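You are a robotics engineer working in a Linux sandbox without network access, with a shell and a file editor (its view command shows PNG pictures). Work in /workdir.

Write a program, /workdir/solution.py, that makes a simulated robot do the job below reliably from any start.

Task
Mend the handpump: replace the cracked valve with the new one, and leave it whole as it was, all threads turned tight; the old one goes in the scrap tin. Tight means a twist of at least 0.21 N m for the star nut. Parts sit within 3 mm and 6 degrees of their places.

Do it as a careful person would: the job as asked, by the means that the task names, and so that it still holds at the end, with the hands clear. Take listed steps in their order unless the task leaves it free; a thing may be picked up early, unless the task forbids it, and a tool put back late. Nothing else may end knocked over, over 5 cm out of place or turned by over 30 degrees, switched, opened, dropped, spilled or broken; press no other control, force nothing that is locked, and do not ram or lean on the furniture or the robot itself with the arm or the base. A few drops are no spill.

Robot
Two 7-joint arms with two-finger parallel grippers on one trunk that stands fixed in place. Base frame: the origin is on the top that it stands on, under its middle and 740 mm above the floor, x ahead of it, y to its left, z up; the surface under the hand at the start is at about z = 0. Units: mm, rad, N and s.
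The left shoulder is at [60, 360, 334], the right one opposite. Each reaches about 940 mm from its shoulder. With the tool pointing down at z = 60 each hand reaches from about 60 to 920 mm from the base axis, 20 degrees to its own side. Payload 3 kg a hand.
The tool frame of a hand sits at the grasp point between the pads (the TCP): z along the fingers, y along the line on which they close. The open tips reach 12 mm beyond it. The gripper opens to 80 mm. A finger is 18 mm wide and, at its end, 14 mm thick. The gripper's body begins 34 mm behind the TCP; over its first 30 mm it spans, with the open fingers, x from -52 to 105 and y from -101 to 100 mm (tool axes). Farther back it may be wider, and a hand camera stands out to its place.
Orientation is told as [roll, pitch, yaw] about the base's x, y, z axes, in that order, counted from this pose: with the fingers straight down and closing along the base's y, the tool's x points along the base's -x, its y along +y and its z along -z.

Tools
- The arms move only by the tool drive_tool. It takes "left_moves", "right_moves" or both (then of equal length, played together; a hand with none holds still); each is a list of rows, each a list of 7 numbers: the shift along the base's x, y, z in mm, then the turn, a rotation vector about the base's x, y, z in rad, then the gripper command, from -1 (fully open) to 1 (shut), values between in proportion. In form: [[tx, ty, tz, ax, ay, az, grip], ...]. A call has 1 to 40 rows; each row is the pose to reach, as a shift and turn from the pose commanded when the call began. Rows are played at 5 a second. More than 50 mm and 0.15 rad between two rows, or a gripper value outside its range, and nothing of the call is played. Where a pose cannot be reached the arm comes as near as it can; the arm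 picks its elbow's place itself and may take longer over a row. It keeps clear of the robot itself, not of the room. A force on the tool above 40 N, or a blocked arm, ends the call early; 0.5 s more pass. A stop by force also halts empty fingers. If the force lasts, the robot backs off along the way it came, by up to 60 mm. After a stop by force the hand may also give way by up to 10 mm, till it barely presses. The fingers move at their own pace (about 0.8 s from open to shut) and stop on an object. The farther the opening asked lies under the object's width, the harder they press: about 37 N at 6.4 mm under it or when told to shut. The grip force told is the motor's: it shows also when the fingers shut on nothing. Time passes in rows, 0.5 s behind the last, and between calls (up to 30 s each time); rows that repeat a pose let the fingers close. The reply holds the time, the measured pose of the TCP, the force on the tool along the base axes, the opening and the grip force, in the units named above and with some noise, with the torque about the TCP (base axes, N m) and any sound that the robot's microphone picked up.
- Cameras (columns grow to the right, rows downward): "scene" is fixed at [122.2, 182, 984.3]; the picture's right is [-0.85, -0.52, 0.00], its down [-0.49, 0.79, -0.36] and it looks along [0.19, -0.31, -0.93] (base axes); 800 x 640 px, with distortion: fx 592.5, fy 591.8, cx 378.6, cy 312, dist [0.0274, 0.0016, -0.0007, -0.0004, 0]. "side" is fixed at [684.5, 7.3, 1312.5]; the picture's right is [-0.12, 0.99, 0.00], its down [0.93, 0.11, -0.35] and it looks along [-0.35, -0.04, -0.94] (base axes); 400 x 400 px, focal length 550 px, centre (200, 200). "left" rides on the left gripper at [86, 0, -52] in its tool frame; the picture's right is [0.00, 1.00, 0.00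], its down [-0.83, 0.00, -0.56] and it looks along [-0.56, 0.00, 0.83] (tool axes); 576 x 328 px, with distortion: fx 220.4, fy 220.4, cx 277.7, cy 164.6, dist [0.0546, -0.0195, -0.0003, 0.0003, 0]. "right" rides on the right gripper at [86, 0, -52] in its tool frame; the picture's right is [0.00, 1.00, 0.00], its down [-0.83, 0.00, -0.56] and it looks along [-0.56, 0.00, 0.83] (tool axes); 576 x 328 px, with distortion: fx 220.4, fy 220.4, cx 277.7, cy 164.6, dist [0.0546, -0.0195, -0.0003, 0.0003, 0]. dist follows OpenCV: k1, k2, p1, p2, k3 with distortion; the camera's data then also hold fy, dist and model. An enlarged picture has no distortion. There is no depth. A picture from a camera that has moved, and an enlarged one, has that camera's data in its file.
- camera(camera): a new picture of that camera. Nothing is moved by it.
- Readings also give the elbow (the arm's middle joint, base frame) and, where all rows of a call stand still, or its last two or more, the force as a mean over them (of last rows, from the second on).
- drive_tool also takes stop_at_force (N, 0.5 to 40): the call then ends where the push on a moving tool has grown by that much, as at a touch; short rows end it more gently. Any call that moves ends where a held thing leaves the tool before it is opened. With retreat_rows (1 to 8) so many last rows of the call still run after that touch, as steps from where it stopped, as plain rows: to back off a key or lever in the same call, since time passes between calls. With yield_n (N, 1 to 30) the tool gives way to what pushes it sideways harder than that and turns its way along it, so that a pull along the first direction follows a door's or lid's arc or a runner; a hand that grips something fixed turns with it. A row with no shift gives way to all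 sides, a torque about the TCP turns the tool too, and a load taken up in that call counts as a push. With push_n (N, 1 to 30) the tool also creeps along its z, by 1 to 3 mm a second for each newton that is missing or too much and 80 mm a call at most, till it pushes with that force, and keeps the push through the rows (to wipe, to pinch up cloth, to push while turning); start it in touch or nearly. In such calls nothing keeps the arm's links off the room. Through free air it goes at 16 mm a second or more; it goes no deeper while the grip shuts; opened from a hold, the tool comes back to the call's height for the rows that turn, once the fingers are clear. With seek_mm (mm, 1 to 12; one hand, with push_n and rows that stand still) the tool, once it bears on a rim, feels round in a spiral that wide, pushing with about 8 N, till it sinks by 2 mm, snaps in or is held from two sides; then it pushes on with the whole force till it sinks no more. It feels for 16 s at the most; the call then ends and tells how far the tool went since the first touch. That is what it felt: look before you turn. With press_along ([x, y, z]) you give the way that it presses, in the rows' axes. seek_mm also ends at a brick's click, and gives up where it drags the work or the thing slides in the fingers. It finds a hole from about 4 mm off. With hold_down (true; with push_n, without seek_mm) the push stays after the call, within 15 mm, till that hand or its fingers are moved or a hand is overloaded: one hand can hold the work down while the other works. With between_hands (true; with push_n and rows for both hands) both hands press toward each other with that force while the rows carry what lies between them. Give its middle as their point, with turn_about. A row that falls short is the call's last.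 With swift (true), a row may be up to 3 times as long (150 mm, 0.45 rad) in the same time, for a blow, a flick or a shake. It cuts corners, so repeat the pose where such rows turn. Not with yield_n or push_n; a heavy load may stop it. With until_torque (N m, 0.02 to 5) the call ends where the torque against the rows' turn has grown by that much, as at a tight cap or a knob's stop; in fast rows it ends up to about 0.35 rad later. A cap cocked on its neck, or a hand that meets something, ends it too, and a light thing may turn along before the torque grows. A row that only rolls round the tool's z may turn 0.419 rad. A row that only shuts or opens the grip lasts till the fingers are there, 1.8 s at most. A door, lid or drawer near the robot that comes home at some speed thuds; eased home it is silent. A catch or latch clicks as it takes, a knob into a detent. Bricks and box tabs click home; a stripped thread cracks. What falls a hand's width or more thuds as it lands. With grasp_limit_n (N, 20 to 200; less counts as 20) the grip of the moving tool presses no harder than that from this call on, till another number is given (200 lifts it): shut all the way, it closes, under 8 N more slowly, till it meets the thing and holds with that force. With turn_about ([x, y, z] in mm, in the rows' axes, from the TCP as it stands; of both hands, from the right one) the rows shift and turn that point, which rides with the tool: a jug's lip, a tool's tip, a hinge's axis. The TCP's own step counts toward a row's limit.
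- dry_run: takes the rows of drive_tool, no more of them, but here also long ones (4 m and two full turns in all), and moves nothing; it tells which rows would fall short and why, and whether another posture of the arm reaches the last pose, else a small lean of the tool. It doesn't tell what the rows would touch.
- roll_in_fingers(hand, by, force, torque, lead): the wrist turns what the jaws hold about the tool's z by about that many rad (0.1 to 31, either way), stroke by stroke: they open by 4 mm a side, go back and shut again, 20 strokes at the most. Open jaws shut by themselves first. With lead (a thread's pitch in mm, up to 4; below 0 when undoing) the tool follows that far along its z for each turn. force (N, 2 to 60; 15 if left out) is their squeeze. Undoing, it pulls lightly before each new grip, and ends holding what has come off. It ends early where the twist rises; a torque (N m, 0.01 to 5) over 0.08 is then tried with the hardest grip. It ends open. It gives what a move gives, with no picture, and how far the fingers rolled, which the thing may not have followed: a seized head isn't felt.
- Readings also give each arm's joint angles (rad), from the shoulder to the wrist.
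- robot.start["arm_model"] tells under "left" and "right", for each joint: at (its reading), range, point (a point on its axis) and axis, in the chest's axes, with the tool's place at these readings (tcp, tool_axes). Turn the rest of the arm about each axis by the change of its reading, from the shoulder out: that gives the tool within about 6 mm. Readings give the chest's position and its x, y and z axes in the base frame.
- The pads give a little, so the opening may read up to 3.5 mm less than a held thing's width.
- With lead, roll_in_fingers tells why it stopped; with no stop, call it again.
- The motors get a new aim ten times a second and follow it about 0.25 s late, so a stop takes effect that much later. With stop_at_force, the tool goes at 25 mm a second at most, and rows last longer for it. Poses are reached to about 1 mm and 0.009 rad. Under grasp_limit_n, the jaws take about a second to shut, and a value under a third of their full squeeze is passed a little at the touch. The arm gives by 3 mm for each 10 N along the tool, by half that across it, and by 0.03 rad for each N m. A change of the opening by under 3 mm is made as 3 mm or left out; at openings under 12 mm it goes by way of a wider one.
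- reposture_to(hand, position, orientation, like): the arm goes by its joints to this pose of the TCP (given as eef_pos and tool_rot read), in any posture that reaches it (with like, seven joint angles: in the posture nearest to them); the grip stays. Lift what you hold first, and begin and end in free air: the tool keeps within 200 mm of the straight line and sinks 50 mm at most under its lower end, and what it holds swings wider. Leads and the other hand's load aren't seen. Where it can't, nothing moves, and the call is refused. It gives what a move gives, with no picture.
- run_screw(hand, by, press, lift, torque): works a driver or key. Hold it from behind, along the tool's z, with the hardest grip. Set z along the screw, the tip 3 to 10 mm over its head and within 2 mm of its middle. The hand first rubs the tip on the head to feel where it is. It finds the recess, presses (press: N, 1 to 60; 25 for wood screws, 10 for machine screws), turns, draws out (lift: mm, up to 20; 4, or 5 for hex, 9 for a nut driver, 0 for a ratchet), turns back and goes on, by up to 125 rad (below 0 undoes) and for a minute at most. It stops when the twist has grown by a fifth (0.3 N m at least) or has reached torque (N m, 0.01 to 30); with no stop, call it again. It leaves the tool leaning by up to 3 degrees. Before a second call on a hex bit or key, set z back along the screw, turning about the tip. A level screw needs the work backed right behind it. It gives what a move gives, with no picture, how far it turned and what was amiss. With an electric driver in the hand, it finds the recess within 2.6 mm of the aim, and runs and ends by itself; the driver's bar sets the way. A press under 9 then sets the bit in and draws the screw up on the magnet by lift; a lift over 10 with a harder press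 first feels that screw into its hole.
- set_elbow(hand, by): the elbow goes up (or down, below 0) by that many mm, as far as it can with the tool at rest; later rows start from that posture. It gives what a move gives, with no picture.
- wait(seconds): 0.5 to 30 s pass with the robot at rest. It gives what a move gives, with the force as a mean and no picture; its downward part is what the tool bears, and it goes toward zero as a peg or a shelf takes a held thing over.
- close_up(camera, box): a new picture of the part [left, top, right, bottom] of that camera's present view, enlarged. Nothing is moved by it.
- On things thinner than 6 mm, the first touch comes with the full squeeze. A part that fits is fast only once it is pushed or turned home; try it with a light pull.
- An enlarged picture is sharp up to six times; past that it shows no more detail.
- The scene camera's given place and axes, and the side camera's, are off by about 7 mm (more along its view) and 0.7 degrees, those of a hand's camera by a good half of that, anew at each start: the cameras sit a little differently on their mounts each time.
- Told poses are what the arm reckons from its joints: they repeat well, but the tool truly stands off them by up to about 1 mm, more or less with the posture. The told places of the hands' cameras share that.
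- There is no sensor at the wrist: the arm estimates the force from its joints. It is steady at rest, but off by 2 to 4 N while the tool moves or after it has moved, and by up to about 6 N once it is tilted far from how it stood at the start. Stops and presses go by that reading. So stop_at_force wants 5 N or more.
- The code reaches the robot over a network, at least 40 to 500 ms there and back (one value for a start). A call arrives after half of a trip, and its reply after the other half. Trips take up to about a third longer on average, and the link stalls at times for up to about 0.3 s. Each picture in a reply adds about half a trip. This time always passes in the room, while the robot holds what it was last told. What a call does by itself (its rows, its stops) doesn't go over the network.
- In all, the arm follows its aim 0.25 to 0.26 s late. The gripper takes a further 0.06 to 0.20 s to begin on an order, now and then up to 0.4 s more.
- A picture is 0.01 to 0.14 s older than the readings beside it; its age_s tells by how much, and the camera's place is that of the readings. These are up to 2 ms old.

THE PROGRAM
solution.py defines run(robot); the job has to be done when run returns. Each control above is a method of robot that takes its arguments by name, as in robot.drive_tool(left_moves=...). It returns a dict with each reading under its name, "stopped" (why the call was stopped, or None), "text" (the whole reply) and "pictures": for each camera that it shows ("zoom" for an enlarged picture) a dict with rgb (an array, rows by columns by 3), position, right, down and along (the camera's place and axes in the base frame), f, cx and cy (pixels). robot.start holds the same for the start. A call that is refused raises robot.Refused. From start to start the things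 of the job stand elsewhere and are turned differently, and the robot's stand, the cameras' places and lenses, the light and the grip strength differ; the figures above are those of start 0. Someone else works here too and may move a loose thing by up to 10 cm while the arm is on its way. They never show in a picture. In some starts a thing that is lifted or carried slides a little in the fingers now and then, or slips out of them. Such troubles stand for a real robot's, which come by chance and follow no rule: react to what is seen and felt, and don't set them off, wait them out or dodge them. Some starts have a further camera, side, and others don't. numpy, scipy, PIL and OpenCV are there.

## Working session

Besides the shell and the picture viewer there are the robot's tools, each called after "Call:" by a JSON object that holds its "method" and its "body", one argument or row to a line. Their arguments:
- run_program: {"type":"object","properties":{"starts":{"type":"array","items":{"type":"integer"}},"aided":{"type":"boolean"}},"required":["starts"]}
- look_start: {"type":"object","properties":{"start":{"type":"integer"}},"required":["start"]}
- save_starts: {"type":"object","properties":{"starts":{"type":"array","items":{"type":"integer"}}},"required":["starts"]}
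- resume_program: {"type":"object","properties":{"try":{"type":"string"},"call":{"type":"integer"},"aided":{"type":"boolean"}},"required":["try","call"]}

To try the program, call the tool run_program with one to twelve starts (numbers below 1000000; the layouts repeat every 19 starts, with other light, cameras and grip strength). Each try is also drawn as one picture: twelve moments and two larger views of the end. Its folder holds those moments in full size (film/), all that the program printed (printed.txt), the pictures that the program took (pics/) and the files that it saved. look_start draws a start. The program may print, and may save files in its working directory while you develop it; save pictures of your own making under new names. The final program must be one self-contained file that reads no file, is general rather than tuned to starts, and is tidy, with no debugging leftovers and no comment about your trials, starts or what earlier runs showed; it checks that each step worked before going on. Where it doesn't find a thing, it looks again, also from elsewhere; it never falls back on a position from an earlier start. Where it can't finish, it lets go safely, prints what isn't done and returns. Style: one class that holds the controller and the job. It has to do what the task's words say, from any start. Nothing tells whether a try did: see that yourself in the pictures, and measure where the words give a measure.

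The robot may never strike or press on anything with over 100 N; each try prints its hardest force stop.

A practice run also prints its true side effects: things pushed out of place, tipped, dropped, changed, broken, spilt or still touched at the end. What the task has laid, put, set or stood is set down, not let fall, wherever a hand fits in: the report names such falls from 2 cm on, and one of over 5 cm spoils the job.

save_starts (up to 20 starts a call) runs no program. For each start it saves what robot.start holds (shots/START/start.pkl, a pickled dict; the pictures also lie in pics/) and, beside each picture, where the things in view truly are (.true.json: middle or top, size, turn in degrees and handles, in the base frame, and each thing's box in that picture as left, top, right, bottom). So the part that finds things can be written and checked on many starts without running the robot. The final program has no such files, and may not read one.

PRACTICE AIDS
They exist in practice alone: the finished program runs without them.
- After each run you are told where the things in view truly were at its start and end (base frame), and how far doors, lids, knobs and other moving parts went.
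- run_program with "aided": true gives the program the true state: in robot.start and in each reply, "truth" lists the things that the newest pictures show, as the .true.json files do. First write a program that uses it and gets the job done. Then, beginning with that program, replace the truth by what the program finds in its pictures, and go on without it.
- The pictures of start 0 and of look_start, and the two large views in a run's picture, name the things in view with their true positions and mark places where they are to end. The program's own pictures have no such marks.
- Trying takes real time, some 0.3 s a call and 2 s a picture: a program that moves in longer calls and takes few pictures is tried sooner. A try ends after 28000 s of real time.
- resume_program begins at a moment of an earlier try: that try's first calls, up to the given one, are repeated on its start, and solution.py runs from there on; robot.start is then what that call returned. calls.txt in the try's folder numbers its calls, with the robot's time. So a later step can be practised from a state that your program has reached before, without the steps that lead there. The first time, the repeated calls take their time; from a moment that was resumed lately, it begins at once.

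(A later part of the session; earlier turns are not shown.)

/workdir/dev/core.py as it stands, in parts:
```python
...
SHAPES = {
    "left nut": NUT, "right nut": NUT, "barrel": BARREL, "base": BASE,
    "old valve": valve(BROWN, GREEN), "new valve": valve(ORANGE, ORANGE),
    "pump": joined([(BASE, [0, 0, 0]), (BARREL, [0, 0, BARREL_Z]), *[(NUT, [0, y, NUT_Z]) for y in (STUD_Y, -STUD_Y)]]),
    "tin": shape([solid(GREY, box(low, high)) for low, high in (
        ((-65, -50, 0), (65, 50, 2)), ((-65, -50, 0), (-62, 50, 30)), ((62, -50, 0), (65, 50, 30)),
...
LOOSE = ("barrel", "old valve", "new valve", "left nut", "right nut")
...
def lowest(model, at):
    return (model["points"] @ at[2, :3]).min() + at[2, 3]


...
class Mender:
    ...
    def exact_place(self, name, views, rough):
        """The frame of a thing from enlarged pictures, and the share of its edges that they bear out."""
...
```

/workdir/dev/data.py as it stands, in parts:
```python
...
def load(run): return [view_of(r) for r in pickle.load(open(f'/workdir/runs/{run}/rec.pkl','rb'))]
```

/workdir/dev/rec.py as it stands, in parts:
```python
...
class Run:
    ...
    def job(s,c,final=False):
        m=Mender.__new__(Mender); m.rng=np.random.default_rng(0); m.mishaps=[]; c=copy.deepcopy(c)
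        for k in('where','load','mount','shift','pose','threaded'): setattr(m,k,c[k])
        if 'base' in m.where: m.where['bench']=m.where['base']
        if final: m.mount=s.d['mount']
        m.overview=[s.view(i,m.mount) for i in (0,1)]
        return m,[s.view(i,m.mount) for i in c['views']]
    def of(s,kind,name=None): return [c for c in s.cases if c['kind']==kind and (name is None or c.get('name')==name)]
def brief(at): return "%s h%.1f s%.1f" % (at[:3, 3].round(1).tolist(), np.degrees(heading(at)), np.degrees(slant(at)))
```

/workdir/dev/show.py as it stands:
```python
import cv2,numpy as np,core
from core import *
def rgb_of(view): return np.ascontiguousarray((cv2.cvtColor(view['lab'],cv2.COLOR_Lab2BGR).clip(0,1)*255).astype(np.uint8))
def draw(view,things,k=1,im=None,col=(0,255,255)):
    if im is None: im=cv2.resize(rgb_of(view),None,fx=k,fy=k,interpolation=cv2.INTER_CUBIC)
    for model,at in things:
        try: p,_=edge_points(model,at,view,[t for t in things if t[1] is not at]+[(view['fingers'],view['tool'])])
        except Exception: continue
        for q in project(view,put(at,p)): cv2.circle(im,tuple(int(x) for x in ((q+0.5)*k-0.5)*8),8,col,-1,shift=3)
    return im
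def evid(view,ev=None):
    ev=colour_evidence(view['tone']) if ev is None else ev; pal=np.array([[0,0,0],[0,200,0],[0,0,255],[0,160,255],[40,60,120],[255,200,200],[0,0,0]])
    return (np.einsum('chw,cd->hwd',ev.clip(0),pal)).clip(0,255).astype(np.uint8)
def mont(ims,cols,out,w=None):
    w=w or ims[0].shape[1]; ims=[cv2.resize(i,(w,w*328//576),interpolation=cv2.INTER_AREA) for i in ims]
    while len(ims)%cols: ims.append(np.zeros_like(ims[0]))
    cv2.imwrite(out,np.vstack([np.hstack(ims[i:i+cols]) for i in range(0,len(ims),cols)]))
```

```bash
cd /workdir; sed -n 1220,1620p dev/core.py
```

```text
                return np.inf
            cost = self.crowding(hand, pose, min(80, width + 22), self.things(name))
            if cost == np.inf:
                return cost
            key = (hand, height, round(pose[3], int(goal == "pump")), round(upright_tilt(held) / 0.13),
                   round(2 * held[1, 0]) * (name in KEYED))
            if key not in sequels:
                sequels[key] = list(itertools.islice(self.placings(hand, name, held, width, pose, goal, spots), 4))
            ends += [end for total, _, end in sequels[key] if total < sequels[key][0][0] + 3]
            return cost + (sequels[key][0][0] if ends else np.inf)
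        return cheapest(options, further_cost)

    def can_go_on(self, hand, way, pose, ends):
        """Whether the arm, having gone the way to the pose, can go on to one of the end poses."""
        return any(IN_REACH in self.dry_run(hand, way + [pose, pose + 100 * UP, end + 80 * UP, end]) for end in ends)

    def pick(self, name, goal):
        """Takes a part and lifts it, after two looks at it; returns without it if it is not where it was."""
        at, above = self.where[name], 70 if name == "barrel" else 110
        plans = (itertools.islice(self.grasps(name, plan), 150) for plan in dict.fromkeys((goal, "aside")))
        for _, hand, pose, height, width, ends in itertools.chain.from_iterable(plans):
            self.make_way_for(hand)
            way = self.route(hand, backed(pose, above), [pose])
            if way and (slant(at) < 0.3 and name != "new valve" or self.can_go_on(hand, way, pose, ends)):
                break
        else:
            self.push_out(name)
            raise RuntimeError("no hand could take the %s where it lay" % name)
        self.travel(hand, backed(pose, above), way)
        views = []
        for length in (above, 40):
            self.arrive(hand, backed(pose, length), gap=min(80, width + 22))
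            views += self.close_views(hand, name, self.where[name])
            if not self.confirm(name, views):
                self.move(hand, backed(pose, above))
                del self.where[name]
                return
            new = self.where[name]
            shift = put(new, [0, 0, height]) - put(at, [0, 0, height])
            if np.linalg.norm(shift) > 8 or new[:3, 2] @ at[:3, 2] < 0.98 or new[:3, 0] @ at[:3, 0] < 0.8:
                return
            spin = wrap(heading(new) - heading(at)) if name == "barrel" and slant(at) < 0.1 else 0
            pose, at = pose + [*shift, spin, 0, 0], new
        del self.where[name]
        self.arrive(hand, backed(pose, 35), pose, gently=True)
        if abs(self.grip(hand, 0) - width + 1) > (4 if slant(at) < 0.1 else 9):
            raise RuntimeError("the jaws did not shut on the " + name)
        self.load[hand] = name, gripped(pose, at, height), width
        rise = 44 if slant(at) < 0.1 else 30 + 0.9 * SHAPES[name]["size"]
        if not self.move(hand, pose + rise * UP, step=6, rest=2):
            del self.load[hand]
            raise RuntimeError("the %s does not lift" % name)
        self.check_load(hand, pose[4] - upright_tilt(self.load[hand][1]) if name == "barrel" else 0)

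    def best_push(self, hand, name, at):
        """(cost, hand, opening, first pose, last pose) of the roomiest one-finger push of a part toward the open."""
        points, things = put(at, SKINS[name][::2]), self.things(name)
        centre, top = middle(SHAPES[name], at) * [1, 1, 0], points[:, 2].max()

        def stroke(x):
            way, side, height, finger, *angles = x
            local = (points[points[:, 2] > height - 6] - centre) @ turn(way)
            point = centre + turn(way) @ [local[:, 0].min() - 17, side * local[:, 1].max(), height]
            first = pad_pose(point + finger * turn(*angles)[:, 1], *angles)
            return max(4, 2 * abs(finger) - 14), first, first + [*55 * turn(way)[:, 0], 0, 0, 0]

        def cost(x):
            (gap, first, last), way = stroke(x), turn(x[0])[:, 0]
            poses = [*np.linspace(last, first, 4),
                     *(backed(pose, length) for pose in (first, last) for length in (20, 45, 70))]
            tips = finger_points(gap)
            room = min(self.room(poses, PALM, things), self.room(poses, tips, things) + 2,
                       self.room(poses[3:5], tips, [(SHAPES[name], at)]) + 3,
                       self.wrist_room(hand, [first, last]) - WRIST + 6)
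            passage = distance(np.vstack([points + length * way for length in (12, 20, 28, 35)]), things)
            return (20 * max(0, 4 - room, -3 * passage) + max(0, 10 - room) + 5 * abs(x[1])
                    + min(50, self.strain(hand, first)) - self.elbow_room(name, frame(70 * way) @ at) / 3)
        bounds = [(-4, 4), (-0.7, 0.7), (7, max(8, top - 4)), (-47, 47),
                  sorted(SIDE[hand] * rad([140, -230])), (-0.9, 0.7), (-0.35, 0.35)]
        best = differential_evolution(cost, bounds, maxiter=40, popsize=15, tol=0, seed=self.rng, polish=False)
        return best.fun, hand, *stroke(best.x)

    def push_out(self, name):
        """Pushes a part away from what hems it in."""
        for cost, hand, gap, first, last in sorted(self.best_push(hand, name, self.where[name]) for hand in SIDE):
            self.make_way_for(hand)
            way = cost < 70 and self.route(hand, backed(first, 70), [first, last])
            if way:
                self.travel(hand, backed(first, 70), way)
                self.grip(hand, gap)
                self.arrive(hand, first, gently=True)
                end = last if self.move(hand, last, **GENTLY) else first
                self.arrive(hand, end, backed(end, 70), gently=True)
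                break
        del self.where[name]

    def place(self, hand, goal):
        """Carries the held part to the goal, or aside if it cannot go there as it is held, and sets it down."""
        name, held, width = self.load[hand]
        model, way = SHAPES[name], None
        self.make_way_for(hand)
        for goal in dict.fromkeys((goal, "aside")):
            spots = self.spots(name, self.pose[hand]) if goal == "aside" else None
            above = {"aside": 24, "tin": 60, "pump": 26 if name.endswith("nut") else 44}[goal]
            for _, at, pose in self.placings(hand, name, held, width, self.pose[hand], goal, spots):
                way = self.route(hand, pose + above * UP, [pose])
                if way:
                    break
            if way:
                break
        else:
            raise RuntimeError("there is no way to put down the " + name)
        self.travel(hand, pose + above * UP, way)
        if goal == "tin":
            if not self.confirm("tin", [self.view(hand)]):
                del self.where["tin"]
                return
            at = self.target(name, goal)
            if np.linalg.norm(at[:2, 3] - pose[:2]) > 25:
                return
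        for attempt in range(3):
            pose = self.line_up(hand, at, pose, above, goal == "pump")
            high = self.touch_down(hand, pose)
            if goal == "pump" and high > 2.8 and (attempt or name.endswith("nut")):
                high = self.feel_in(hand, pose)
            if -3.5 < high < 2.8 or goal != "pump" and high < 9 + model["size"] / 5:
                break
            self.move(hand, self.pose[hand] + 16 * UP, pose + above * UP, step=8)
        else:
            self.regrip = True
            raise RuntimeError("the %s does not go down into its place" % name)
        if name.endswith("nut") and goal == "pump":
            self.catch_thread(hand)
        else:
            self.let_go(hand)

    def line_up(self, hand, at, pose, above, exact):
        """Looks at the load and brings it right over its place; returns the pose that sets it down."""
        for _ in range(3):
            before = upright_tilt(self.load[hand][1])
            self.check_load(hand)
            name, held, _ = self.load[hand]
            swing = wrap(upright_tilt(held) - before)
            if abs(swing) > 0.2:
                raise RuntimeError("the %s has swung in the fingers" % name)
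            yaw, tilt, roll = pose[3:] + [0, swing, 0]
            if name in KEYED and exact:
                yaw += wrap(heading(at) - heading(tool_frame([0, 0, 0, yaw, tilt]) @ held))
            pose = holding_pose(SHAPES[name], held, at[:3, 3], yaw, tilt, roll)
            moved = np.abs((pose + above * UP - self.pose[hand]) * [1, 1, 0.3, 60, 60, 60]).max()
            self.move(hand, pose + above * UP, step=8, rest=1)
            if moved < 2 or not exact:
                break
        return pose

    def feel_in(self, hand, pose):
        """Feels for the hole with a part that bears on a rim; returns its height above the pose, if it is over it."""
        self.play(hand, [(self.pose[hand], 0)] * 2, push_n=8, seek_mm=4, press_along=[0, 0, -1])
        self.take_reading(hand)
        off = self.pose[hand] - pose
        return off[2] if np.hypot(*off[:2]) < 6 else FAR

    def let_go(self, hand):
        """Opens the hand, draws it off, and looks whether the part stands as it was put."""
        name, held, width = self.load.pop(hand)
        at = tool_frame(self.pose[hand]) @ held
        self.grip(hand, clear_gap(name, width))
        self.where[name], views = self.levelled(name, at), []
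        for length in (45, 50):
            self.move(hand, backed(self.pose[hand], length), rest=1, **GENTLY)
            views += self.close_views(hand, name, at)
        if not self.confirm(name, views):
            del self.where[name]
        self.unwind(hand)

    def recover(self, trouble=None):
        """Looks how the loads sit now; opens and raises each hand that holds nothing and is low."""
        if trouble:
            print("Trouble: %s." % trouble)
        for hand in SIDE:
            self.mishaps.append((hand, self.pose[hand]))
            if hand in self.load:
                self.check_load(hand)
            elif self.pose[hand][2] < 300:
                self.grip(hand, min(80, max(self.gap(hand) + 12, 45)))
                for _ in range(3):
                    if self.room([backed(self.pose[hand], 40)], PALM) > 3:
                        self.move(hand, backed(self.pose[hand], 40), **GENTLY)
                self.unwind(hand)

    def bring(self, name, goal):
        """Gets a part aside, into the tin or onto the pump, whatever becomes of it on the way."""
        self.regrip, self.mishaps = False, []
        for _ in range(ATTEMPTS):
            hand = next((hand for hand, load in self.load.items() if load[0] == name), None)
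            try:
                missing = [other for other in ("tin", name)[:1 if hand else 2] if other not in self.where]
                if missing:
                    self.find(*missing)
                elif hand:
                    regrip, self.regrip = self.regrip, False
                    self.place(hand, "aside" if regrip else goal)
                elif name in self.threaded or self.has_arrived(name, goal):
                    return
                else:
                    self.pick(name, goal)
            except (RuntimeError, self.robot.Refused) as trouble:
                self.recover(trouble)
        raise RuntimeError("the %s could not be put in its place" % name)

    # ------------------------------------------------------------ the nuts

    def nut_pose(self, hand, rise, yaw):
        """The pose that holds a nut that stands so far up its stud."""
        return pad_pose(put(self.home(hand + " nut"), [0, 0, NUT["grips"][0][0] + rise]), yaw, NUT_TILT)

    def stroke(self, hand, rise, start, end, squeeze=0):
        """Steps that let go of the nut at the end yaw, swing back, take it and turn it to there."""
        arc = [self.nut_pose(hand, rise, yaw) for yaw in np.linspace(start, end, 4)]
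        return [(pose, SLACK) for pose in arc[::-1] + arc[:1]] + [(pose, squeeze) for pose in arc + arc[-1:]]

    def work(self, hand, steps):
        """Plays strokes. After a stop it lets go and returns gently to their last pose."""
        if self.play(hand, steps, swift=True):
            return True
        self.grip(hand, 42)
        self.move(hand, steps[-1][0], step=5)
        return False

    def is_fast(self, hand):
        """Whether the held nut resists a light pull."""
        pose = self.pose[hand]
        self.move(hand, pose + 2.8 * UP, rest=2)
        fast = self.tool(hand)[2, 3] - pose[2] < 1.7 or self.now[hand + "_wrist_force"][2] < -4.5
        if fast:
            self.move(hand, pose)
        return fast

    def sight_nut(self, hand):
        """Comes down to above a nut, with looks at the pump that set the camera and the arm's reckoning right."""
        name, views = hand + " nut", [view for view in self.overview if view["hand"] == hand]
        over = self.nut_pose(hand, 160, np.mean(self.swing(hand)))
        self.grip(hand, 60)
        for pose in [over + [0, 0, 0, SIDE[hand] * yaw, -NUT_TILT, 0] for yaw in (0.8, -0.5)] + [over - 115 * UP]:
            if self.go(hand, pose):
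                self.move(hand, pose)
                views += filter(None, [self.view(hand), self.view(hand, middle(NUT, self.home(name)), 45)])
                seen = self.calibrate(hand, views, self.where["base"])
                if len(self.threaded) == 2:
                    self.note_pump(frame([*seen[:2, 3], 0], seen[:3, :3]))
                shift = (self.home(name) - seen @ np.linalg.inv(self.where["base"]) @ self.home(name))[:3, 3]
                self.shift[hand] += shift
                self.take_reading(hand, frame(shift) @ self.aim[hand])
                for view in views:
                    view["tool"], view["eye"] = frame(shift) @ view["tool"], frame(shift) @ view["eye"]

    def undo(self, hand):
        """Turns a nut off its stud and ends holding it."""
        name, (clockwise, anticlockwise) = hand + " nut", self.swing(hand)
        midway = (clockwise + anticlockwise) / 2
        self.make_way_for(hand)
        self.sight_nut(hand)
        self.travel(hand, self.nut_pose(hand, 40, midway))
        self.arrive(hand, self.nut_pose(hand, 25, clockwise), self.nut_pose(hand, 0, clockwise), gap=46, gently=True)
        if abs(self.grip(hand, 0) - 30) > 3:
            raise RuntimeError("the jaws did not shut on the " + name)
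        self.move(hand, *[self.nut_pose(hand, 0, yaw) for yaw in np.linspace(clockwise, anticlockwise, 7)[1:]])
        done = 1
        while self.gap(hand) > 35 or self.is_fast(hand):
            if done > 2 * STROKES:
                raise RuntimeError("the %s does not come off" % name)
            count = int(np.clip(STROKES - 2 - done, 1, 4))
            self.work(hand, [step for k in range(done + 1, done + count + 1)
                             for step in self.stroke(hand, THREAD * min(1, k / STROKES), clockwise, anticlockwise)])
            done += count
        self.threaded.remove(name)
        del self.where[name]
        pose = self.nut_pose(hand, THREAD, anticlockwise)
        self.load[hand] = name, np.linalg.inv(tool_frame(pose)) @ self.target(name, "pump"), 31
        try:
            self.move(hand, pose + 14 * UP, step=4)
            self.move(hand, self.nut_pose(hand, 30, midway) + [0, 18 * SIDE[hand], 0, 0, 0, 0], step=15)
        except RuntimeError as trouble:
            self.recover(trouble)

    def catch_thread(self, hand):
        """Turns the nut that bears on its stud, under a light push, till it resists a pull."""
        name, (clockwise, anticlockwise) = self.load.pop(hand)[0], self.swing(hand)
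        centre = self.home(name)[:3, 3]
        self.grip(hand, LIGHT)
        pose = self.pose[hand] - 1.5 * UP
        arc = [np.array([*(centre + turn(angle) @ (pose[:3] - centre)), pose[3] + angle, *pose[4:]])
               for angle in np.linspace(0, -STROKE, 7)]
        self.move(hand, *arc, arc[-1] + 1.5 * UP)
        for _ in range(10):
            if self.gap(hand) < 35 and self.is_fast(hand):
                self.threaded.add(name)
                self.where[name] = self.target(name, "pump")
                return
            self.move(hand, self.nut_pose(hand, THREAD, clockwise), step=2)
            steps = self.stroke(hand, THREAD, anticlockwise, clockwise, LIGHT)
            self.work(hand, steps[:6] + [(pose - 1.5 * UP, gap) for pose, gap in steps[5:]] + steps[-1:])
            if self.now[hand + "_finger_force"] < 5 and self.gap(hand) < 35:
                raise RuntimeError("the %s has fallen off its stud" % name)
        self.load[hand] = name, np.linalg.inv(tool_frame(self.pose[hand])) @ self.target(name, "pump"), 31
        self.regrip = True
        self.move(hand, self.pose[hand] + 20 * UP, step=4)
        raise RuntimeError("the %s does not catch its thread" % name)

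    def twist(self, hand):
        """The clockwise twist on a nut, from the torque about the fingers' axis."""
        return -float(self.tool(hand)[:3, 2] @ self.now[hand + "_wrist_torque"]) / np.cos(NUT_TILT)

    def tighten(self, hand):
        """Runs a started nut down with a light grip, then turns it by small steps till it is tight."""
        name, (clockwise, anticlockwise) = hand + " nut", self.swing(hand)
        self.grip(hand, SLACK)
        self.move(hand, self.nut_pose(hand, THREAD, clockwise), step=3)
        for done in range(1, STROKES - 4, 4):
            self.work(hand, [step for rise in THREAD * (1 - np.arange(done + 1, done + 5) / STROKES)
                             for step in self.stroke(hand, rise, anticlockwise, clockwise, LIGHT)])
        twists = [0.0]
        for _ in range(24):
            self.work(hand, self.stroke(hand, 0, anticlockwise, clockwise)[:5])
            for yaw in np.linspace(anticlockwise, clockwise, 5)[1:]:
                self.grip(hand, 0)
                self.move(hand, self.nut_pose(hand, 0, yaw), rest=1)
                held = self.twist(hand)
                self.grip(hand, SLACK)
                twists.append(held - self.twist(hand))
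                if min(twists[-2:]) > TIGHT and np.mean(twists[-2:]) > TIGHT + TWIST_ERROR:
                    return self.leave_nut(hand)
        raise RuntimeError("the %s does not come tight" % name)

    def leave_nut(self, hand):
        """Draws the hand off a tight nut and looks whether that is down on the flange."""
        name, yaw = hand + " nut", np.mean(self.swing(hand))
        self.grip(hand, 46)
        self.move(hand, self.nut_pose(hand, 0, yaw), self.nut_pose(hand, 40, yaw), step=12, rest=1)
        at = self.where[name] = self.home(name)
        views, lift = self.close_views(hand, name, at), 3 * UP[None]
        at, share = self.refine(name, views, self.match(name, self.weighed(name, views, at), [at], lift)[0][2], lift)
        if share > 0.4 and at[2, 3] > NUT_Z + 2:
            raise RuntimeError("the %s is tight before it is down" % name)

    # ------------------------------------------------------------ the job

    def steps(self):
        """The job in its order, as (what it is, what does it)."""
        yield "finding the things", self.survey
        for hand in SIDE:
            yield "undoing the %s nut" % hand, lambda hand=hand: self.undo(hand)
            yield "laying the %s nut aside" % hand, lambda hand=hand: self.bring(hand + " nut", "aside")
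        yield "lifting off the barrel", lambda: self.bring("barrel", "aside")
        yield "putting the cracked valve in the tin", self.scrap_valve
        yield "seating the new valve", lambda: self.bring("new valve", "pump")
        yield "putting the barrel back", lambda: self.bring("barrel", "pump")
        for hand in SIDE:
            yield "starting the %s nut" % hand, lambda hand=hand: self.bring(hand + " nut", "pump")
            yield "tightening the %s nut" % hand, lambda hand=hand: self.tighten(hand)

    def scrap_valve(self):
        self.where["old valve"] = self.home("old valve")
        self.bring("old valve", "tin")

    def mend(self):
        """Does the steps in turn; each raises unless it is seen or felt to have worked."""
        steps = list(self.steps())
        try:
            while steps:
                steps[0][1]()
                print("Done: %s." % steps.pop(0)[0])
        except (RuntimeError, self.robot.Refused) as trouble:
            print("Stopped: %s. Not done: %s." % (trouble, "; ".join(text for text, _ in steps)))
        self.clear_away()

    def clear_away(self):
        """Sets down what is still held and takes the hands out of the way."""
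        for action in (self.lay_aside, self.lay_down_here, lambda hand: self.recover(), self.stand_by):
            for hand in SIDE:
                try:
                    action(hand)
                except (RuntimeError, self.robot.Refused) as trouble:
                    print("While clearing away: %s." % trouble)

    def lay_aside(self, hand):
        if hand in self.load:
            self.place(hand, "aside")

    def lay_down_here(self, hand):
        if hand in self.load:
            self.move(hand, self.pose[hand] * (1 - UP), step=5, stop_at_force=10)
            self.let_go(hand)


def run(robot):
    Mender(robot).mend()
```

```bash
cd /workdir; cat runs/038_start4016/printed.txt | cut -c1-200 | grep -n -i -E "trouble|done|push|stopped" | head -40; cat dev/seg.sh
```

```text
15:Done: finding the things.
25:fast fast fast fast fast fast fast fast fast fast fast fast fast fast FREE Done: undoing the right nut.
28:   #93 t222 right stop: stopped in row 7 (right hand): touch; the  | F [1.1, -0.1, 0.8] | []
31:Done: laying the right nut aside.
40:fast fast fast fast fast fast fast fast fast fast fast fast fast FREE Done: undoing the left nut.
43:   #170 t423 left stop: stopped in row 7 (left hand): touch; the c | F [0.0, 0.4, 0.2] | []
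46:Done: laying the left nut aside.
55:   #193 t462 right stop: stopped in row 8 (right hand): touch; the  | F [0.6, 1.3, -5.4] | []
58:Done: lifting off the barrel.
67:   #217 t500 left stop: stopped in row 10 (left hand): touch; the  | F [0.4, 0.3, -0.1] | []
70:Done: putting the cracked valve in the tin.
74:Trouble: no hand could take the new valve where it lay.
85:   #258 t604 left stop: stopped in row 8 (left hand): touch; the c | F [0.1, -0.4, 0.9] | []
88:Done: seating the new valve.
96:   #281 t642 right stop: stopped in row 8 (right hand): touch; the  | F [-1.1, 0.5, -5.5] | []
99:Done: putting the barrel back.
106:   #302 t671 right stop: stopped in row 5 (right hand): touch; the  | F [1.5, 3.4, 2.8] | []
108:fast Done: starting the right nut.
117:   #389 t887 left stop: stopped in row 3 (left hand): touch; the c | F [0.3, 0.5, 2.3] | []
119:   #390 t892 left stop: stopped in row 2 (left hand): it sank and bears again, or is held from two  | F [1.8, 0.0, 3.2] | []
129:fast Done: starting the left nut.
130:0.12 0.14 | 0.08 0.10 | 0.08 0.07 | -0.11 -0.14 | 0.15 0.13 | 0.25 0.15 | 0.10 0.11 | -0.02 -0.01 | 0.01 -0.01 | 0.03 0.06 | 0.14 0.15 | 0.32 -0.02 | 0.24 0.13 | 0.55 0.08 | 0.65 -0.00 | Done: tighten
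#!/bin/bash
# seg.sh RUN from to [width]
awk -v a=$2 -v b=$3 '{ if (match($0,/#[0-9]+/)) { n=substr($0,RSTART+1,RLENGTH-1)+0 }; if (n>=a && n<=b && length($0)>0) print }' /workdir/runs/$1/printed.txt | sed 's/np.float64//g; s/  */ /g' | cut -c1-${4:-190}
```

```bash
cd /workdir/dev; OMP_NUM_THREADS=1 python sm.py 038 | cut -c1-260
```

```text
== 038_start4010 dry 11 done 13 84 t1144 end | #18 t9 exact new valve 1 [651.1, 161.6, 115.8] h-1.7 s138.8 share 0.10 ; #320 high 4.7 ; #321 feel high 0.1 [-0.5 0.3] ; tw(15) -0.01 0.70 0.71 ; tw(14) 0.20 0.35 0.55
== 038_start4011 dry 0 done 13 62 t1058 end | tw(16) 0.11 0.33 0.86 ; tw(16) 0.18 0.32 0.49
== 038_start4013 dry 4 done 13 94 t1293 end | #29 t52 exact new valve 1 [437.4, -654.6, 34.7] h15.9 s91.0 share 0.15 ; #189 t539 left stop: stopped in row 6 (left hand): the force on the tool passed its limit at 40 | F [0.5, 2.3, 2.4] | [] ; tw(16) 0.30 0.40 0
== 038_start4016 dry 0 done 13 69 t1100 end | Trouble: no hand could take the new valve where it lay. ; #238 t569 exact new valve 2 [403.5, 270.0, 0.0] h150.1 s0.0 share 0.80 ; tw(15) 0.17 0.47 0.68 ; #389 high 5.0 ; #390 feel high -0.0 [-0.4 0. ] ; tw(15) 0.1
== 038_start4017 dry 0 done 13 71 t1090 end | #253 t560 right stop: stopped in row 7 (right hand): the held thing left the tool; the commanded | F [0.3, -0.3, -0.1] | [] ; Trouble: the barrel has left the fingers. ; #261 t569 exact barrel 1 [468.1, -218.5, -0.
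== 038_start4018 dry 0 done 13 51 t1145 end | #249 t601 confirm barrel False [211.1, 80.3, 0.0] h0.4 s0.0 ; #254 t602 exact barrel 2 [243.7, 146.8, 0.0] h-3.0 s0.0 share 0.79 ; tw(14) 0.19 0.40 0.66 ; tw(14) 0.18 0.54 0.36
== 038_start4021 dry 0 done 13 59 t1037 end | #279 high 5.3 ; #280 feel high 0.3 [-0.5 0.7] ; tw(15) 0.02 0.67 0.38 ; tw(19) 0.28 0.51 0.36
== 038_start4022 dry 30 done 13 63 t1066 end | tw(10) -0.02 0.26 0.56 ; tw(16) 0.33 0.45 0.63
== 038_start4023 dry 0 done 13 59 t1038 end | tw(15) 0.18 0.54 0.39 ; #366 high 5.0 ; #367 feel high -0.0 [-0.9 0.7] ; tw(19) -0.18 0.52 0.37
== 038_start4024 dry 0 done 13 02 t1238 end | #231 t572 right stop: stopped in row 6 (right hand): the held thing left the tool; the commanded | F [-0.6, -2.7, -0.3] | [] ; Trouble: the new valve has left the fingers. ; #239 t581 exact new valve 2 [399.5, 170.
== 038_start4025 dry 0 done 13 89 t1143 end | #209 t508 left stop: stopped in row 10 (left hand): the held thing left the tool; the commanded | F [0.1, -0.6, -2.3] | [] ; Trouble: the old valve has left the fingers. ; #217 t517 exact old valve 2 [327.5, 1.9, 5
== 038_start4026 dry 0 done 13 46 t1016 end | tw(15) 0.18 0.37 0.49 ; tw(15) 0.04 0.49 0.74
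```

```bash
cd /workdir; sed -n 68,90p runs/038_start4016/printed.txt | cut -c1-250; sed -n 215,245p runs/038_start4016/calls.txt | cut -c1-160; ls runs/038_start4016
```

```text
#217 t500 touch_down high -1.0 [0.4, 0.3, -0.1]
#222 t507 confirm old valve True [276.4, -212.9, 3.9] h0.1 s0.0 [0.9, 0.9, 0.9] 
Done: putting the cracked valve in the tin.
   cpu 86.5
#223 t507 travel left [440. 500. 345.] [-60.   0.   0.] via [[276.0, -212.0, 120.0]]
#225 t542 travel right [395. 183.  84.] [102.   0.  -0.] via [[440.0, -500.0, 345.0], [440.0, -500.0, 345.0], [395.0, 183.0, 345.0]]
Trouble: no hand could take the new valve where it lay.
#236 t569 rough new valve ['[403.9, 270.1, 2.0] h-31.8 s3.4', '[402.1, 300.7, 29.6] h-91.5 s64.2']
#238 t569 exact new valve 2 [403.5, 270.0, 0.0] h150.1 s0.0 share 0.80 
   cpu 3.2
#239 t569 travel right [ 440. -500.  345.] [60.  0.  0.] via [[411.0, 235.0, 204.0]]
#242 t579 travel left [403. 270. 130.] [0. 0. 0.] via [[440.0, 500.0, 345.0]]
#245 t584 confirm new valve True [402.9, 270.0, 0.0] h149.1 s0.0 [0.96, 0.96, 0.96] 
#247 t585 confirm new valve True [403.0, 270.1, 0.0] h149.1 s0.0 [0.94, 0.95, 0.95] 
#251 t592 load new valve [403.2, 270.5, 43.8] h149.2 s0.1 moved [0.7 0.1 0.1] [0.89, 0.89, 0.87, 0.88] 
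#252 t592 travel left [379. -50. 114.] [-149.   -0.    0.] via [[403.0, 270.0, 64.0], [389.0, 78.0, 180.0]]
#255 t598 load new valve [379.3, -50.0, 93.9] h0.3 s0.1 moved [ 0.1 -0.  -0.1] [0.88, 0.88, 0.89, 0.87] 
   #258 t604 left stop: stopped in row 8 (left hand): touch; the c | F [0.1, -0.4, 0.9] | []
#258 t604 touch_down high -0.7 [0.1, -0.4, 0.9]
#263 t611 confirm new valve True [379.5, -50.1, 50.0] h0.8 s0.0 [0.81, 0.81, 0.79] 
Done: seating the new valve.
#264 t611 travel left [440. 500. 345.] [-60.   0.   0.] via [[379.0, -50.0, 164.0]]
#266 t616 travel right [231. 121. 182.] [180.   0.   0.] via [[440.0, -500.0, 345.0]]
215 493.8 s drive_tool
216 497.1 s drive_tool
217 499.6 s drive_tool
218 500.8 s drive_tool
219 503.6 s drive_tool
220 503.7 s close_up
221 506.7 s drive_tool
222 506.8 s close_up
223 536.9 s dry_run
224 541.9 s drive_tool
225 542.4 s dry_run
226 548.6 s drive_tool
227 550.0 s drive_tool
228 554.0 s drive_tool
229 556.7 s drive_tool
230 560.7 s drive_tool
231 561.9 s drive_tool
232 564.3 s drive_tool
233 566.5 s drive_tool
234 568.8 s drive_tool
235 568.9 s camera
236 569.0 s camera
237 571.2 s close_up
238 571.3 s close_up
239 574.6 s dry_run
240 579.4 s drive_tool
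241 579.5 s dry_run
242 579.6 s dry_run
243 582.2 s drive_tool
244 583.5 s drive_tool
245 583.6 s close_up
calls.txt
film
film.png
pics
printed.txt
rec.pkl
solution.py
```

```bash
cd /workdir; tail -8 runs/038_start4025/printed.txt | cut -c1-600; echo; tail -8 runs/038_start4022/printed.txt | cut -c1-600; cat dev/tail.py
```

```text
# ================================================================ practice only
import pickle, time, traceback, copy
TRUE = {"barrel": "pump barrel", "old valve": "cracked valve", "new valve": "new valve", "left nut": "star nut",
        "right nut": "star nut", "tin": "scrap tin", "pump": "pump barrel", "base": "pump barrel", "leaflet": "leaflet"}


def brief(at):
    return "%s h%.1f s%.1f" % (at[:3, 3].round(1).tolist(), np.degrees(heading(at)), np.degrees(slant(at)))


class Spy:
    def __init__(self, robot):
        self.r, self.start, self.Refused, self.t, self.cpu = robot, robot.start, robot.Refused, 0, time.process_time()
        self.n = 0

    def __getattr__(self, name):
        def call(**kw):
            cpu = time.process_time() - self.cpu
            if cpu > 2.5:
                print("   cpu %.1f" % cpu)
            out = getattr(self.r, name)(**kw)
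            self.n += 1
            self.last = out
            self.t, self.cpu = out.get("time", self.t), time.process_time()
            if name == "reposture_to":
                print("   #%d REPOSTURE" % self.n, kw["hand"], out["stopped"], out[kw["hand"] + "_eef_pos"])
            if name == "dry_run" and "every row is in reach" not in out["text"]:
                print("   dry:", out["text"][:60], "...", out["text"][-90:].replace("\n", " "))
            if name != "dry_run" and (out.get("stopped") or "sound" in out.get("text", "").lower() or "seek_mm" in kw):
                hand = "left" if "left_moves" in kw else "right"
                print("   #%d t%.0f %s stop: %s | F %s | %s" % (self.n, self.t, hand, (out.get("stopped") or "")[:90].replace("the force on the tool changed by as much as was asked", "touch")[:75], out.get(hand + "_wrist_force"),
                      [l for l in out["text"].split("\n") if "sound" in l.lower() or "seek" in l.lower() or "felt" in l.lower()]))
            return out
        return call


class Dev(Mender):
    def __init__(self, robot):
        self.pics, self.cases, self.shares = [], [], []
        super().__init__(Spy(robot))

    def say(self, *text):
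        print("#%d t%.0f" % (self.robot.n, self.robot.t), *text)

    def view(self, hand, point=None, radius=0.0):
        view = super().view(hand, point, radius)
        if view:
            view["id"] = len(self.pics)
            self.pics.append(dict(hand=hand, pic=self.robot.last["pictures"][hand if point is None else "zoom"], tool=view["tool"],
                                  gap=self.gap(hand), load=view["load"], truth=self.robot.last.get("truth", []), call=self.robot.n))
        return view

    def case(self, kind, views, **more):
        self.cases.append(copy.deepcopy(dict(kind=kind, views=[v["id"] for v in views], where=self.where, load=self.load,
                                             mount=self.mount, shift=self.shift, threaded=self.threaded, pose=self.pose, call=self.robot.n, **more)))
        return self.cases[-1]

    def error(self, name, at):
        seen = [t for p in self.pics[-3:] for t in p["truth"] if t["name"] == TRUE[name]]
        if not seen or name == "leaflet":
            return ""
        model = SHAPES["barrel" if name in ("pump", "base") else name]
        centre = put(at, model["middle"] * [0, 0, 1] + ([-20.5, 0, 0] if model is BARREL else 0) + np.array([0, 0, 54 * (name in ("pump", "base"))]))
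        seen = [t for t in self.pics[-1]["truth"] if t["name"] == TRUE[name]] or seen
        t = min(seen, key=lambda t: np.linalg.norm(centre - t["centre"]))
        return "err %s true yaw %s tilt %s" % ((centre - t["centre"]).round(1).tolist(), t.get("yaw"), t.get("tilt"))

    def calibrate(self, hand, views, pump=None):
        case = self.case("calibrate", views, hand=hand, pump=pump)
        at = case["out"] = super().calibrate(hand, views, pump)
        self.say("calibrate", hand, (np.linalg.inv(CAMERA) @ self.mount[hand])[:3, 3].round(1), np.degrees(cv2.Rodrigues((np.linalg.inv(CAMERA) @ self.mount[hand])[:3, :3])[0].ravel()).round(2), "shift", self.shift[hand].round(1),
                 *([brief(at), self.error("pump", at)] if pump is not None else []))
        return at

    def rough_places(self, name, views):
        case = self.case("rough", views, name=name)
        found = case["out"] = super().rough_places(name, views)
        self.say("rough", name, [brief(at) for at in found[:2]])
        return found

    def exact_place(self, name, views, rough):
        case = self.case("exact", views, name=name, rough=rough)
        at, share = case["out"] = super().exact_place(name, views, rough)
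        self.say("exact", name, len(views), brief(at), "share %.2f" % share, self.error(name, at))
        return at, share

    def refine(self, *args, **kw):
        at, share = super().refine(*args, **kw)
        self.shares.append(round(float(share), 2))
        return at, share

    def confirm(self, name, views):
        case = self.case("confirm", views, name=name)
        self.shares = []
        ok = super().confirm(name, views)
        case["out"] = ok, self.where[name]
        self.say("confirm", name, ok, brief(self.where[name]), self.shares, self.error(name, self.where[name]))
        return ok

    def check_load(self, hand, *args, **kw):
        case, n, before = self.case("load", [], hand=hand, args=args), len(self.pics), self.load[hand][1]
        self.shares = []
        out = super().check_load(hand, *args, **kw)
        case["views"], case["out"] = list(range(n, len(self.pics))), self.load[hand][1]
        name, held, _ = self.load[hand]
        tool = tool_frame(self.pose[hand])
        self.say("load", name, brief(tool @ held), "moved", ((tool @ held)[:3, 3] - (tool @ before)[:3, 3]).round(1), self.shares, self.error(name, tool @ held))
        return out

    def travel(self, hand, goal, way=None):
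        self.say("travel", hand, goal[:3].round(), np.degrees(goal[3:]).round(), "via", [p[:3].round().tolist() for p in (way or [])[:-1]])
        return super().travel(hand, goal, way)

    def unwind(self, hand):
        j = np.array(self.now[hand + "_joint angles"])
        if j[5] < 0.15 or np.abs(j[[0, 2, 4]]).max() > 2.5:
            self.say("unwind", hand, j.round(1), self.pose[hand][:3].round())
        return super().unwind(hand)

    def touch_down(self, hand, pose):
        high = super().touch_down(hand, pose)
        self.say("touch_down high %.1f" % high, self.now[hand + "_wrist_force"])
        return high

    def feel_in(self, hand, pose):
        high = super().feel_in(hand, pose)
        self.say("feel_in high %.1f" % high, (self.pose[hand] - pose)[:2].round(1), self.now["text"][:300])
        return high

    def is_fast(self, hand):
        fast = super().is_fast(hand)
        print("fast" if fast else "FREE", end=" ")
        return fast

    def twist(self, hand):
        value = super().twist(hand)
        print("%.2f" % value, end=" " if self.gap(hand) < 35 else " | ")
        return value

    def dump(self):
        pickle.dump(dict(pics=self.pics, cases=self.cases, table=self.table_tone, mount=self.mount), open("rec.pkl", "wb"))


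def script(job):
    job.mend()

#SCRIPT

def run(robot):
    job = Dev(robot)
    try:
        script(job)
    except Exception:
        print("FAILED", traceback.format_exc())
    finally:
        job.say("end")
        job.dump()
        print("\n" * 3000)
```

```bash
cd /workdir/dev; cat t42.py; cat rec.py | head -60; sed -n 1,16p ../runs/038_start4016/printed.txt | cut -c1-200
```

```text
# direct plans for the new valve at all headings
from t6 import *
class Q(P):
    def grasps(s,name,goal): return Mender.grasps(s,name,goal)
for n in range(int(sys.argv[1]),int(sys.argv[2])):
    r=F(n); r.k=n; r.width=0; q=Q(r); q.survey()
    for h in SIDE:
        nm=h+' nut'; q.threaded.remove(nm); st=q.where.pop(nm)[:3,3]; q.where[nm]=q.spots(nm,st)[0][1]
    q.where['barrel']=q.spots('barrel',q.where['base'][:3,3])[0][1]
    p=q.where['new valve'][:3,3]; out=[]; t=time.time()
    for yaw in range(-180,180,45):
        q.where['new valve']=frame(p,turn(rad(yaw+7)))
        g=next(q.grasps('new valve','pump'),None)
        out.append('NONE' if g is None else '%s%.0f:%d>%d/%d'%(g[1][0],g[0],np.degrees(g[2][3]),np.degrees(g[5][0][3]),np.degrees(g[2][4])))
    print(n,p[:2].round(),*out,'%.0fs'%(time.time()-t),flush=True)
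import pickle,numpy as np,copy,importlib
import core
from core import *
from show import *
np.set_printoptions(suppress=True,linewidth=170)
class Run:
    def __init__(s,name):
        s.d=pickle.load(open(f'/workdir/runs/{name}/rec.pkl','rb')); s.cases=s.d['cases']; s.pics=s.d['pics']; s.name=name
    def view(s,i,mount=None):
        p=s.pics[i]; v=read_picture(p['pic']); h=p['hand']
        return dict(v,hand=h,tool=p['tool'],eye=p['tool']@(mount or s.d['mount'])[h],tone=v['tone']-s.d['table'][h],fingers=fingers(p['gap']),truth=p['truth'],gap=p['gap'],id=i,load=p.get('load'))
    def job(s,c,final=False):
        m=Mender.__new__(Mender); m.rng=np.random.default_rng(0); m.mishaps=[]; c=copy.deepcopy(c)
        for k in('where','load','mount','shift','pose','threaded'): setattr(m,k,c[k])
        if 'base' in m.where: m.where['bench']=m.where['base']
        if final: m.mount=s.d['mount']
        m.overview=[s.view(i,m.mount) for i in (0,1)]
        return m,[s.view(i,m.mount) for i in c['views']]
    def of(s,kind,name=None): return [c for c in s.cases if c['kind']==kind and (name is None or c.get('name')==name)]
def brief(at): return "%s h%.1f s%.1f" % (at[:3, 3].round(1).tolist(), np.degrees(heading(at)), np.degrees(slant(at)))
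#1 t1 travel right [ 380. -300.  345.] [90.  0.  0.] via []
#4 t5 travel left [380. 300. 345.] [-90.   0.   0.] via []
#8 t8 calibrate right [-1.9  0.1 -6.9] [-0.03 -0.   -0.05] shift [0. 0. 0.]
#8 t8 calibrate left [5.6 0.9 1.6] [-0.04  0.07  0.09] shift [0. 0. 0.]
   cpu 4.2
#10 t8 rough pump ['[371.7, -60.8, 0.0] h-80.2 s0.0']
#12 t8 exact pump 2 [376.4, -50.0, 0.0] h0.3 s0.0 share 0.84 
#12 t8 rough leaflet ['[511.6, -86.7, -0.0] h4.2 s0.0']
   cpu 3.9
#14 t8 rough tin ['[275.3, -215.4, 0.0] h-13.1 s0.0', '[559.1, 64.9, 0.0] h-37.7 s0.0']
#16 t8 exact tin 2 [275.1, -213.8, 0.0] h166.8 s0.0 share 0.81 
#16 t8 rough new valve ['[384.7, 230.7, 22.8] h-163.0 s45.3']
   cpu 4.0
#18 t8 exact new valve 2 [385.4, 223.4, 7.8] h-177.8 s176.0 share 1.00 
Done: finding the things.
   cpu 3.4
```

```bash
cd /workdir/dev; cat > t43.py <<'EOF'
from rec import *
import sys
r=Run('038_start4016')
c=r.of('exact','new valve')[0]
m,views=r.job(c)
print(brief(c['rough']),brief(c['out'][0]),c['out'][1])
orig=m.refine
def spy(name,v,at,moves,pivot=None):
    out=orig(name,v,at,moves,pivot)
    print(len(v),brief(at),'->',brief(out[0]),'%.2f'%out[1],'low %.1f'%lowest(SHAPES[name],out[0]))
    return out
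m.refine=spy
for seed in range(3):
    m.rng=np.random.default_rng(seed)
    at,share=m.exact_place('new valve',views,c['rough']); print('=>',brief(at),share)
import cv2
cv2.imwrite('/tmp/a.png',np.hstack([cv2.resize(r.pics[i]['pic']['rgb'],(576,328))[...,::-1] for i in c['views']]))
EOF
OMP_NUM_THREADS=1 python t43.py
```

```text
[384.7, 230.7, 22.8] h-163.0 s45.3 [385.4, 223.4, 7.8] h-177.8 s176.0 1.0
2 [385.7, 226.7, 11.4] h147.0 s19.3 -> [385.6, 225.5, 8.7] h148.1 s8.9 0.58 low 3.8
2 [385.7, 227.4, 14.3] h-171.0 s26.4 -> [385.7, 226.0, 14.4] h-170.7 s24.3 0.49 low 1.3
2 [385.7, 227.6, 15.7] h-162.0 s27.6 -> [385.7, 226.8, 17.7] h-162.2 s24.8 0.50 low 4.3
2 [385.7, 226.7, 11.4] h147.0 s19.3 -> [385.7, 225.6, 8.8] h148.4 s8.9 0.59 low 3.9
2 [385.8, 226.8, 11.1] h-167.7 s18.5 -> [385.7, 224.8, 7.2] h-169.2 s7.0 0.61 low 3.3
2 [385.8, 226.4, 10.9] h178.2 s19.1 -> [385.7, 225.3, 8.2] h178.7 s8.5 0.57 low 3.5
2 [385.3, 222.2, 0.5] h-26.1 s0.0 -> [385.4, 221.1, -2.1] h-26.5 s0.5 0.90 low -2.3
2 [385.0, 227.3, 21.0] h-170.6 s180.0 -> [385.4, 223.3, 7.7] h-171.0 s176.0 1.00 low -13.9
1 [385.4, 223.3, 7.7] h-171.0 s176.0 -> [385.4, 223.3, 7.7] h-171.0 s176.0 0.00 low -13.9
1 [385.4, 223.3, 7.7] h-171.0 s176.0 -> [385.4, 223.3, 7.7] h-171.0 s176.0 1.00 low -13.9
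=> [385.4, 223.3, 7.7] h-171.0 s176.0 1.0
2 [385.6, 226.7, 12.6] h-147.8 s21.8 -> [385.7, 224.9, 9.2] h-148.2 s16.0 0.57 low 0.4
2 [385.8, 227.4, 13.7] h-101.7 s25.4 -> [385.6, 225.6, 13.2] h-101.7 s22.5 0.51 low 1.0
2 [385.6, 227.7, 15.7] h140.5 s28.8 -> [385.8, 226.8, 17.5] h142.1 s24.9 0.51 low 4.1
2 [385.6, 226.4, 11.8] h-112.2 s20.1 -> [385.8, 224.3, 7.9] h-113.5 s13.8 0.54 low 0.3
2 [385.6, 226.7, 12.6] h-147.8 s21.8 -> [385.7, 224.9, 9.2] h-148.2 s16.0 0.57 low 0.4
2 [385.7, 226.3, 12.5] h-167.2 s22.1 -> [385.6, 225.3, 11.3] h-167.3 s16.6 0.56 low 2.1
2 [385.5, 221.9, 0.9] h-7.3 s0.0 -> [385.4, 221.1, -2.0] h-7.7 s0.4 0.90 low -2.3
2 [384.8, 227.1, 21.0] h-158.4 s180.0 -> [385.4, 223.3, 7.6] h-158.0 s176.1 1.00 low -14.0
1 [385.4, 223.3, 7.6] h-158.0 s176.1 -> [385.4, 223.3, 7.6] h-158.0 s176.1 0.00 low -14.0
1 [385.4, 223.3, 7.6] h-158.0 s176.1 -> [385.4, 223.3, 7.6] h-158.0 s176.1 1.00 low -14.0
=> [385.4, 223.3, 7.6] h-158.0 s176.1 1.0
2 [385.6, 227.5, 12.6] h169.4 s21.6 -> [385.4, 225.7, 11.1] h170.3 s15.5 0.52 low 2.6
2 [385.3, 227.2, 14.3] h-166.3 s25.7 -> [385.6, 225.6, 13.4] h-165.8 s22.7 0.50 low 1.1
2 [385.5, 227.5, 16.1] h-172.5 s29.3 -> [385.9, 226.6, 17.7] h-171.9 s25.5 0.50 low 3.9
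2 [385.6, 227.5, 12.6] h169.4 s21.5 -> [385.2, 225.9, 11.7] h170.3 s15.2 0.51 low 3.3
2 [385.6, 226.9, 12.2] h138.4 s20.8 -> [385.2, 225.9, 11.3] h139.0 s13.4 0.55 low 4.0
2 [385.9, 227.3, 12.6] h-144.5 s21.8 -> [385.7, 225.1, 10.1] h-144.9 s17.5 0.53 low 0.5
2 [385.6, 221.7, 0.5] h-27.2 s0.0 -> [385.4, 221.1, -2.1] h-27.8 s0.5 0.90 low -2.4
2 [384.8, 227.5, 21.0] h177.2 s180.0 -> [385.4, 223.3, 7.7] h176.1 s176.0 1.00 low -14.0
1 [385.4, 223.3, 7.7] h176.1 s176.0 -> [385.4, 223.3, 7.7] h176.1 s176.0 0.00 low -14.0
1 [385.4, 223.3, 7.7] h176.1 s176.0 -> [385.4, 223.3, 7.7] h176.1 s176.0 1.00 low -14.0
=> [385.4, 223.3, 7.7] h176.1 s176.0 1.0
```

View /tmp/a.png

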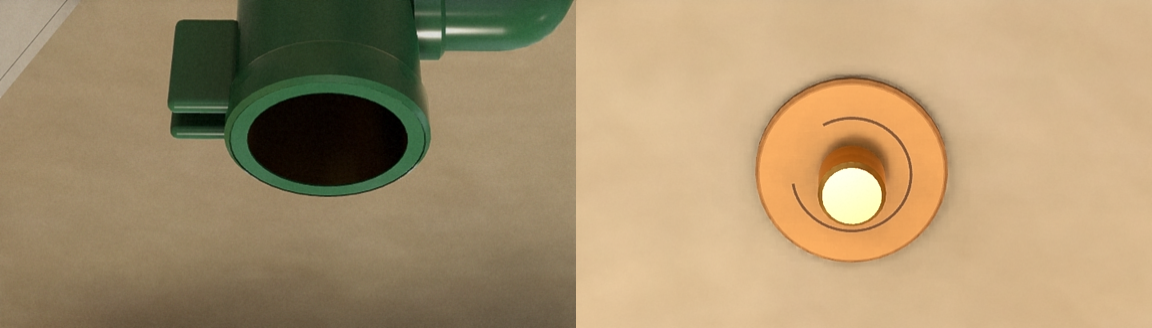

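```bash
cd /workdir/dev; cat > t44.py <<'EOF'
from rec import *
import glob,os
rows=[]
for p in sorted(glob.glob('/workdir/runs/03[1-8]_*/rec.pkl')):
    name=p.split('/')[-2]
    try: d=pickle.load(open(p,'rb'))
    except Exception as e: print(name,e); continue
    for k,c in enumerate(d['cases']):
        if c['kind'] in('exact','confirm') and c['name'] in LOOSE and 'out' in c:
            at,share=c['out'] if c['kind']=='exact' else c['out'][::-1]
            low=lowest(SHAPES[c['name']],at)
            rows.append(low)
            if low<-3 and share>0.45: print(name,k,c['kind'],c['name'],brief(at),'share %.2f'%share,'low %.1f'%low,len(c['views']))
print(len(rows))
EOF
OMP_NUM_THREADS=1 python t44.py; ls /workdir/runs | cut -c1-3 | uniq -c | tail -12
```

```text
032_start2003 15 exact right nut [318.3, 24.3, 14.9] h-136.5 s122.9 share 0.92 low -6.0 1
032_start2003 20 exact right nut [318.0, 22.9, 15.4] h-46.5 s122.3 share 0.94 low -5.5 1
032_start2003 25 exact right nut [318.5, 23.7, 15.1] h-66.3 s122.2 share 0.93 low -5.7 1
032_start2003 30 exact right nut [318.2, 24.2, 14.9] h-60.8 s122.8 share 0.92 low -6.1 1
032_start2003 35 exact right nut [317.8, 24.6, 14.4] h-160.4 s122.3 share 0.94 low -6.4 1
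032_start2003 40 exact right nut [318.0, 22.9, 15.5] h-64.0 s122.4 share 0.94 low -5.3 1
032_start2003 45 exact right nut [318.0, 24.9, 14.2] h-91.3 s122.3 share 0.93 low -6.7 1
032_start2003 50 exact right nut [317.8, 25.0, 14.5] h-121.7 s122.4 share 0.92 low -6.3 1
032_start2003 55 exact right nut [318.1, 24.3, 15.0] h-140.2 s122.6 share 0.93 low -5.9 1
032_start2003 60 exact right nut [318.3, 24.7, 14.6] h-67.3 s122.2 share 0.90 low -6.3 1
032_start2003 65 exact right nut [318.0, 24.3, 14.7] h-118.1 s122.7 share 0.92 low -6.2 1
032_start2003 70 exact right nut [318.0, 24.3, 14.8] h-63.2 s122.5 share 0.92 low -6.1 1
032_start2003 75 exact right nut [318.2, 24.7, 14.7] h-101.1 s122.3 share 0.92 low -6.2 1
032_start2003 80 exact right nut [318.0, 24.5, 14.7] h-97.9 s122.2 share 0.93 low -6.1 1
032_start2003 85 exact right nut [318.0, 24.0, 14.7] h-91.7 s122.4 share 0.94 low -6.1 1
032_start2003 90 exact right nut [318.1, 23.3, 15.3] h-58.5 s122.4 share 0.92 low -5.6 1
032_start2003 95 exact right nut [318.5, 22.5, 15.8] h-101.1 s122.4 share 0.92 low -5.0 1
032_start2007 33 confirm left nut [389.0, 266.8, 13.4] h-162.9 s172.1 share 1.00 low -4.5 1
032_start2017 37 exact left nut [409.5, 224.8, 13.7] h153.6 s171.4 share 0.70 low -4.3 1
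032_start2019 55 exact new valve [378.7, -280.6, -0.9] h141.7 s9.4 share 0.80 low -6.2 1
038_start4016 8 exact new valve [385.4, 223.4, 7.8] h-177.8 s176.0 share 1.00 low -13.8 2
1215
      1 027
      1 028
     12 029
      1 030
     12 031
     12 032
      1 033
      1 034
      1 035
      1 036
      1 037
     12 038
```

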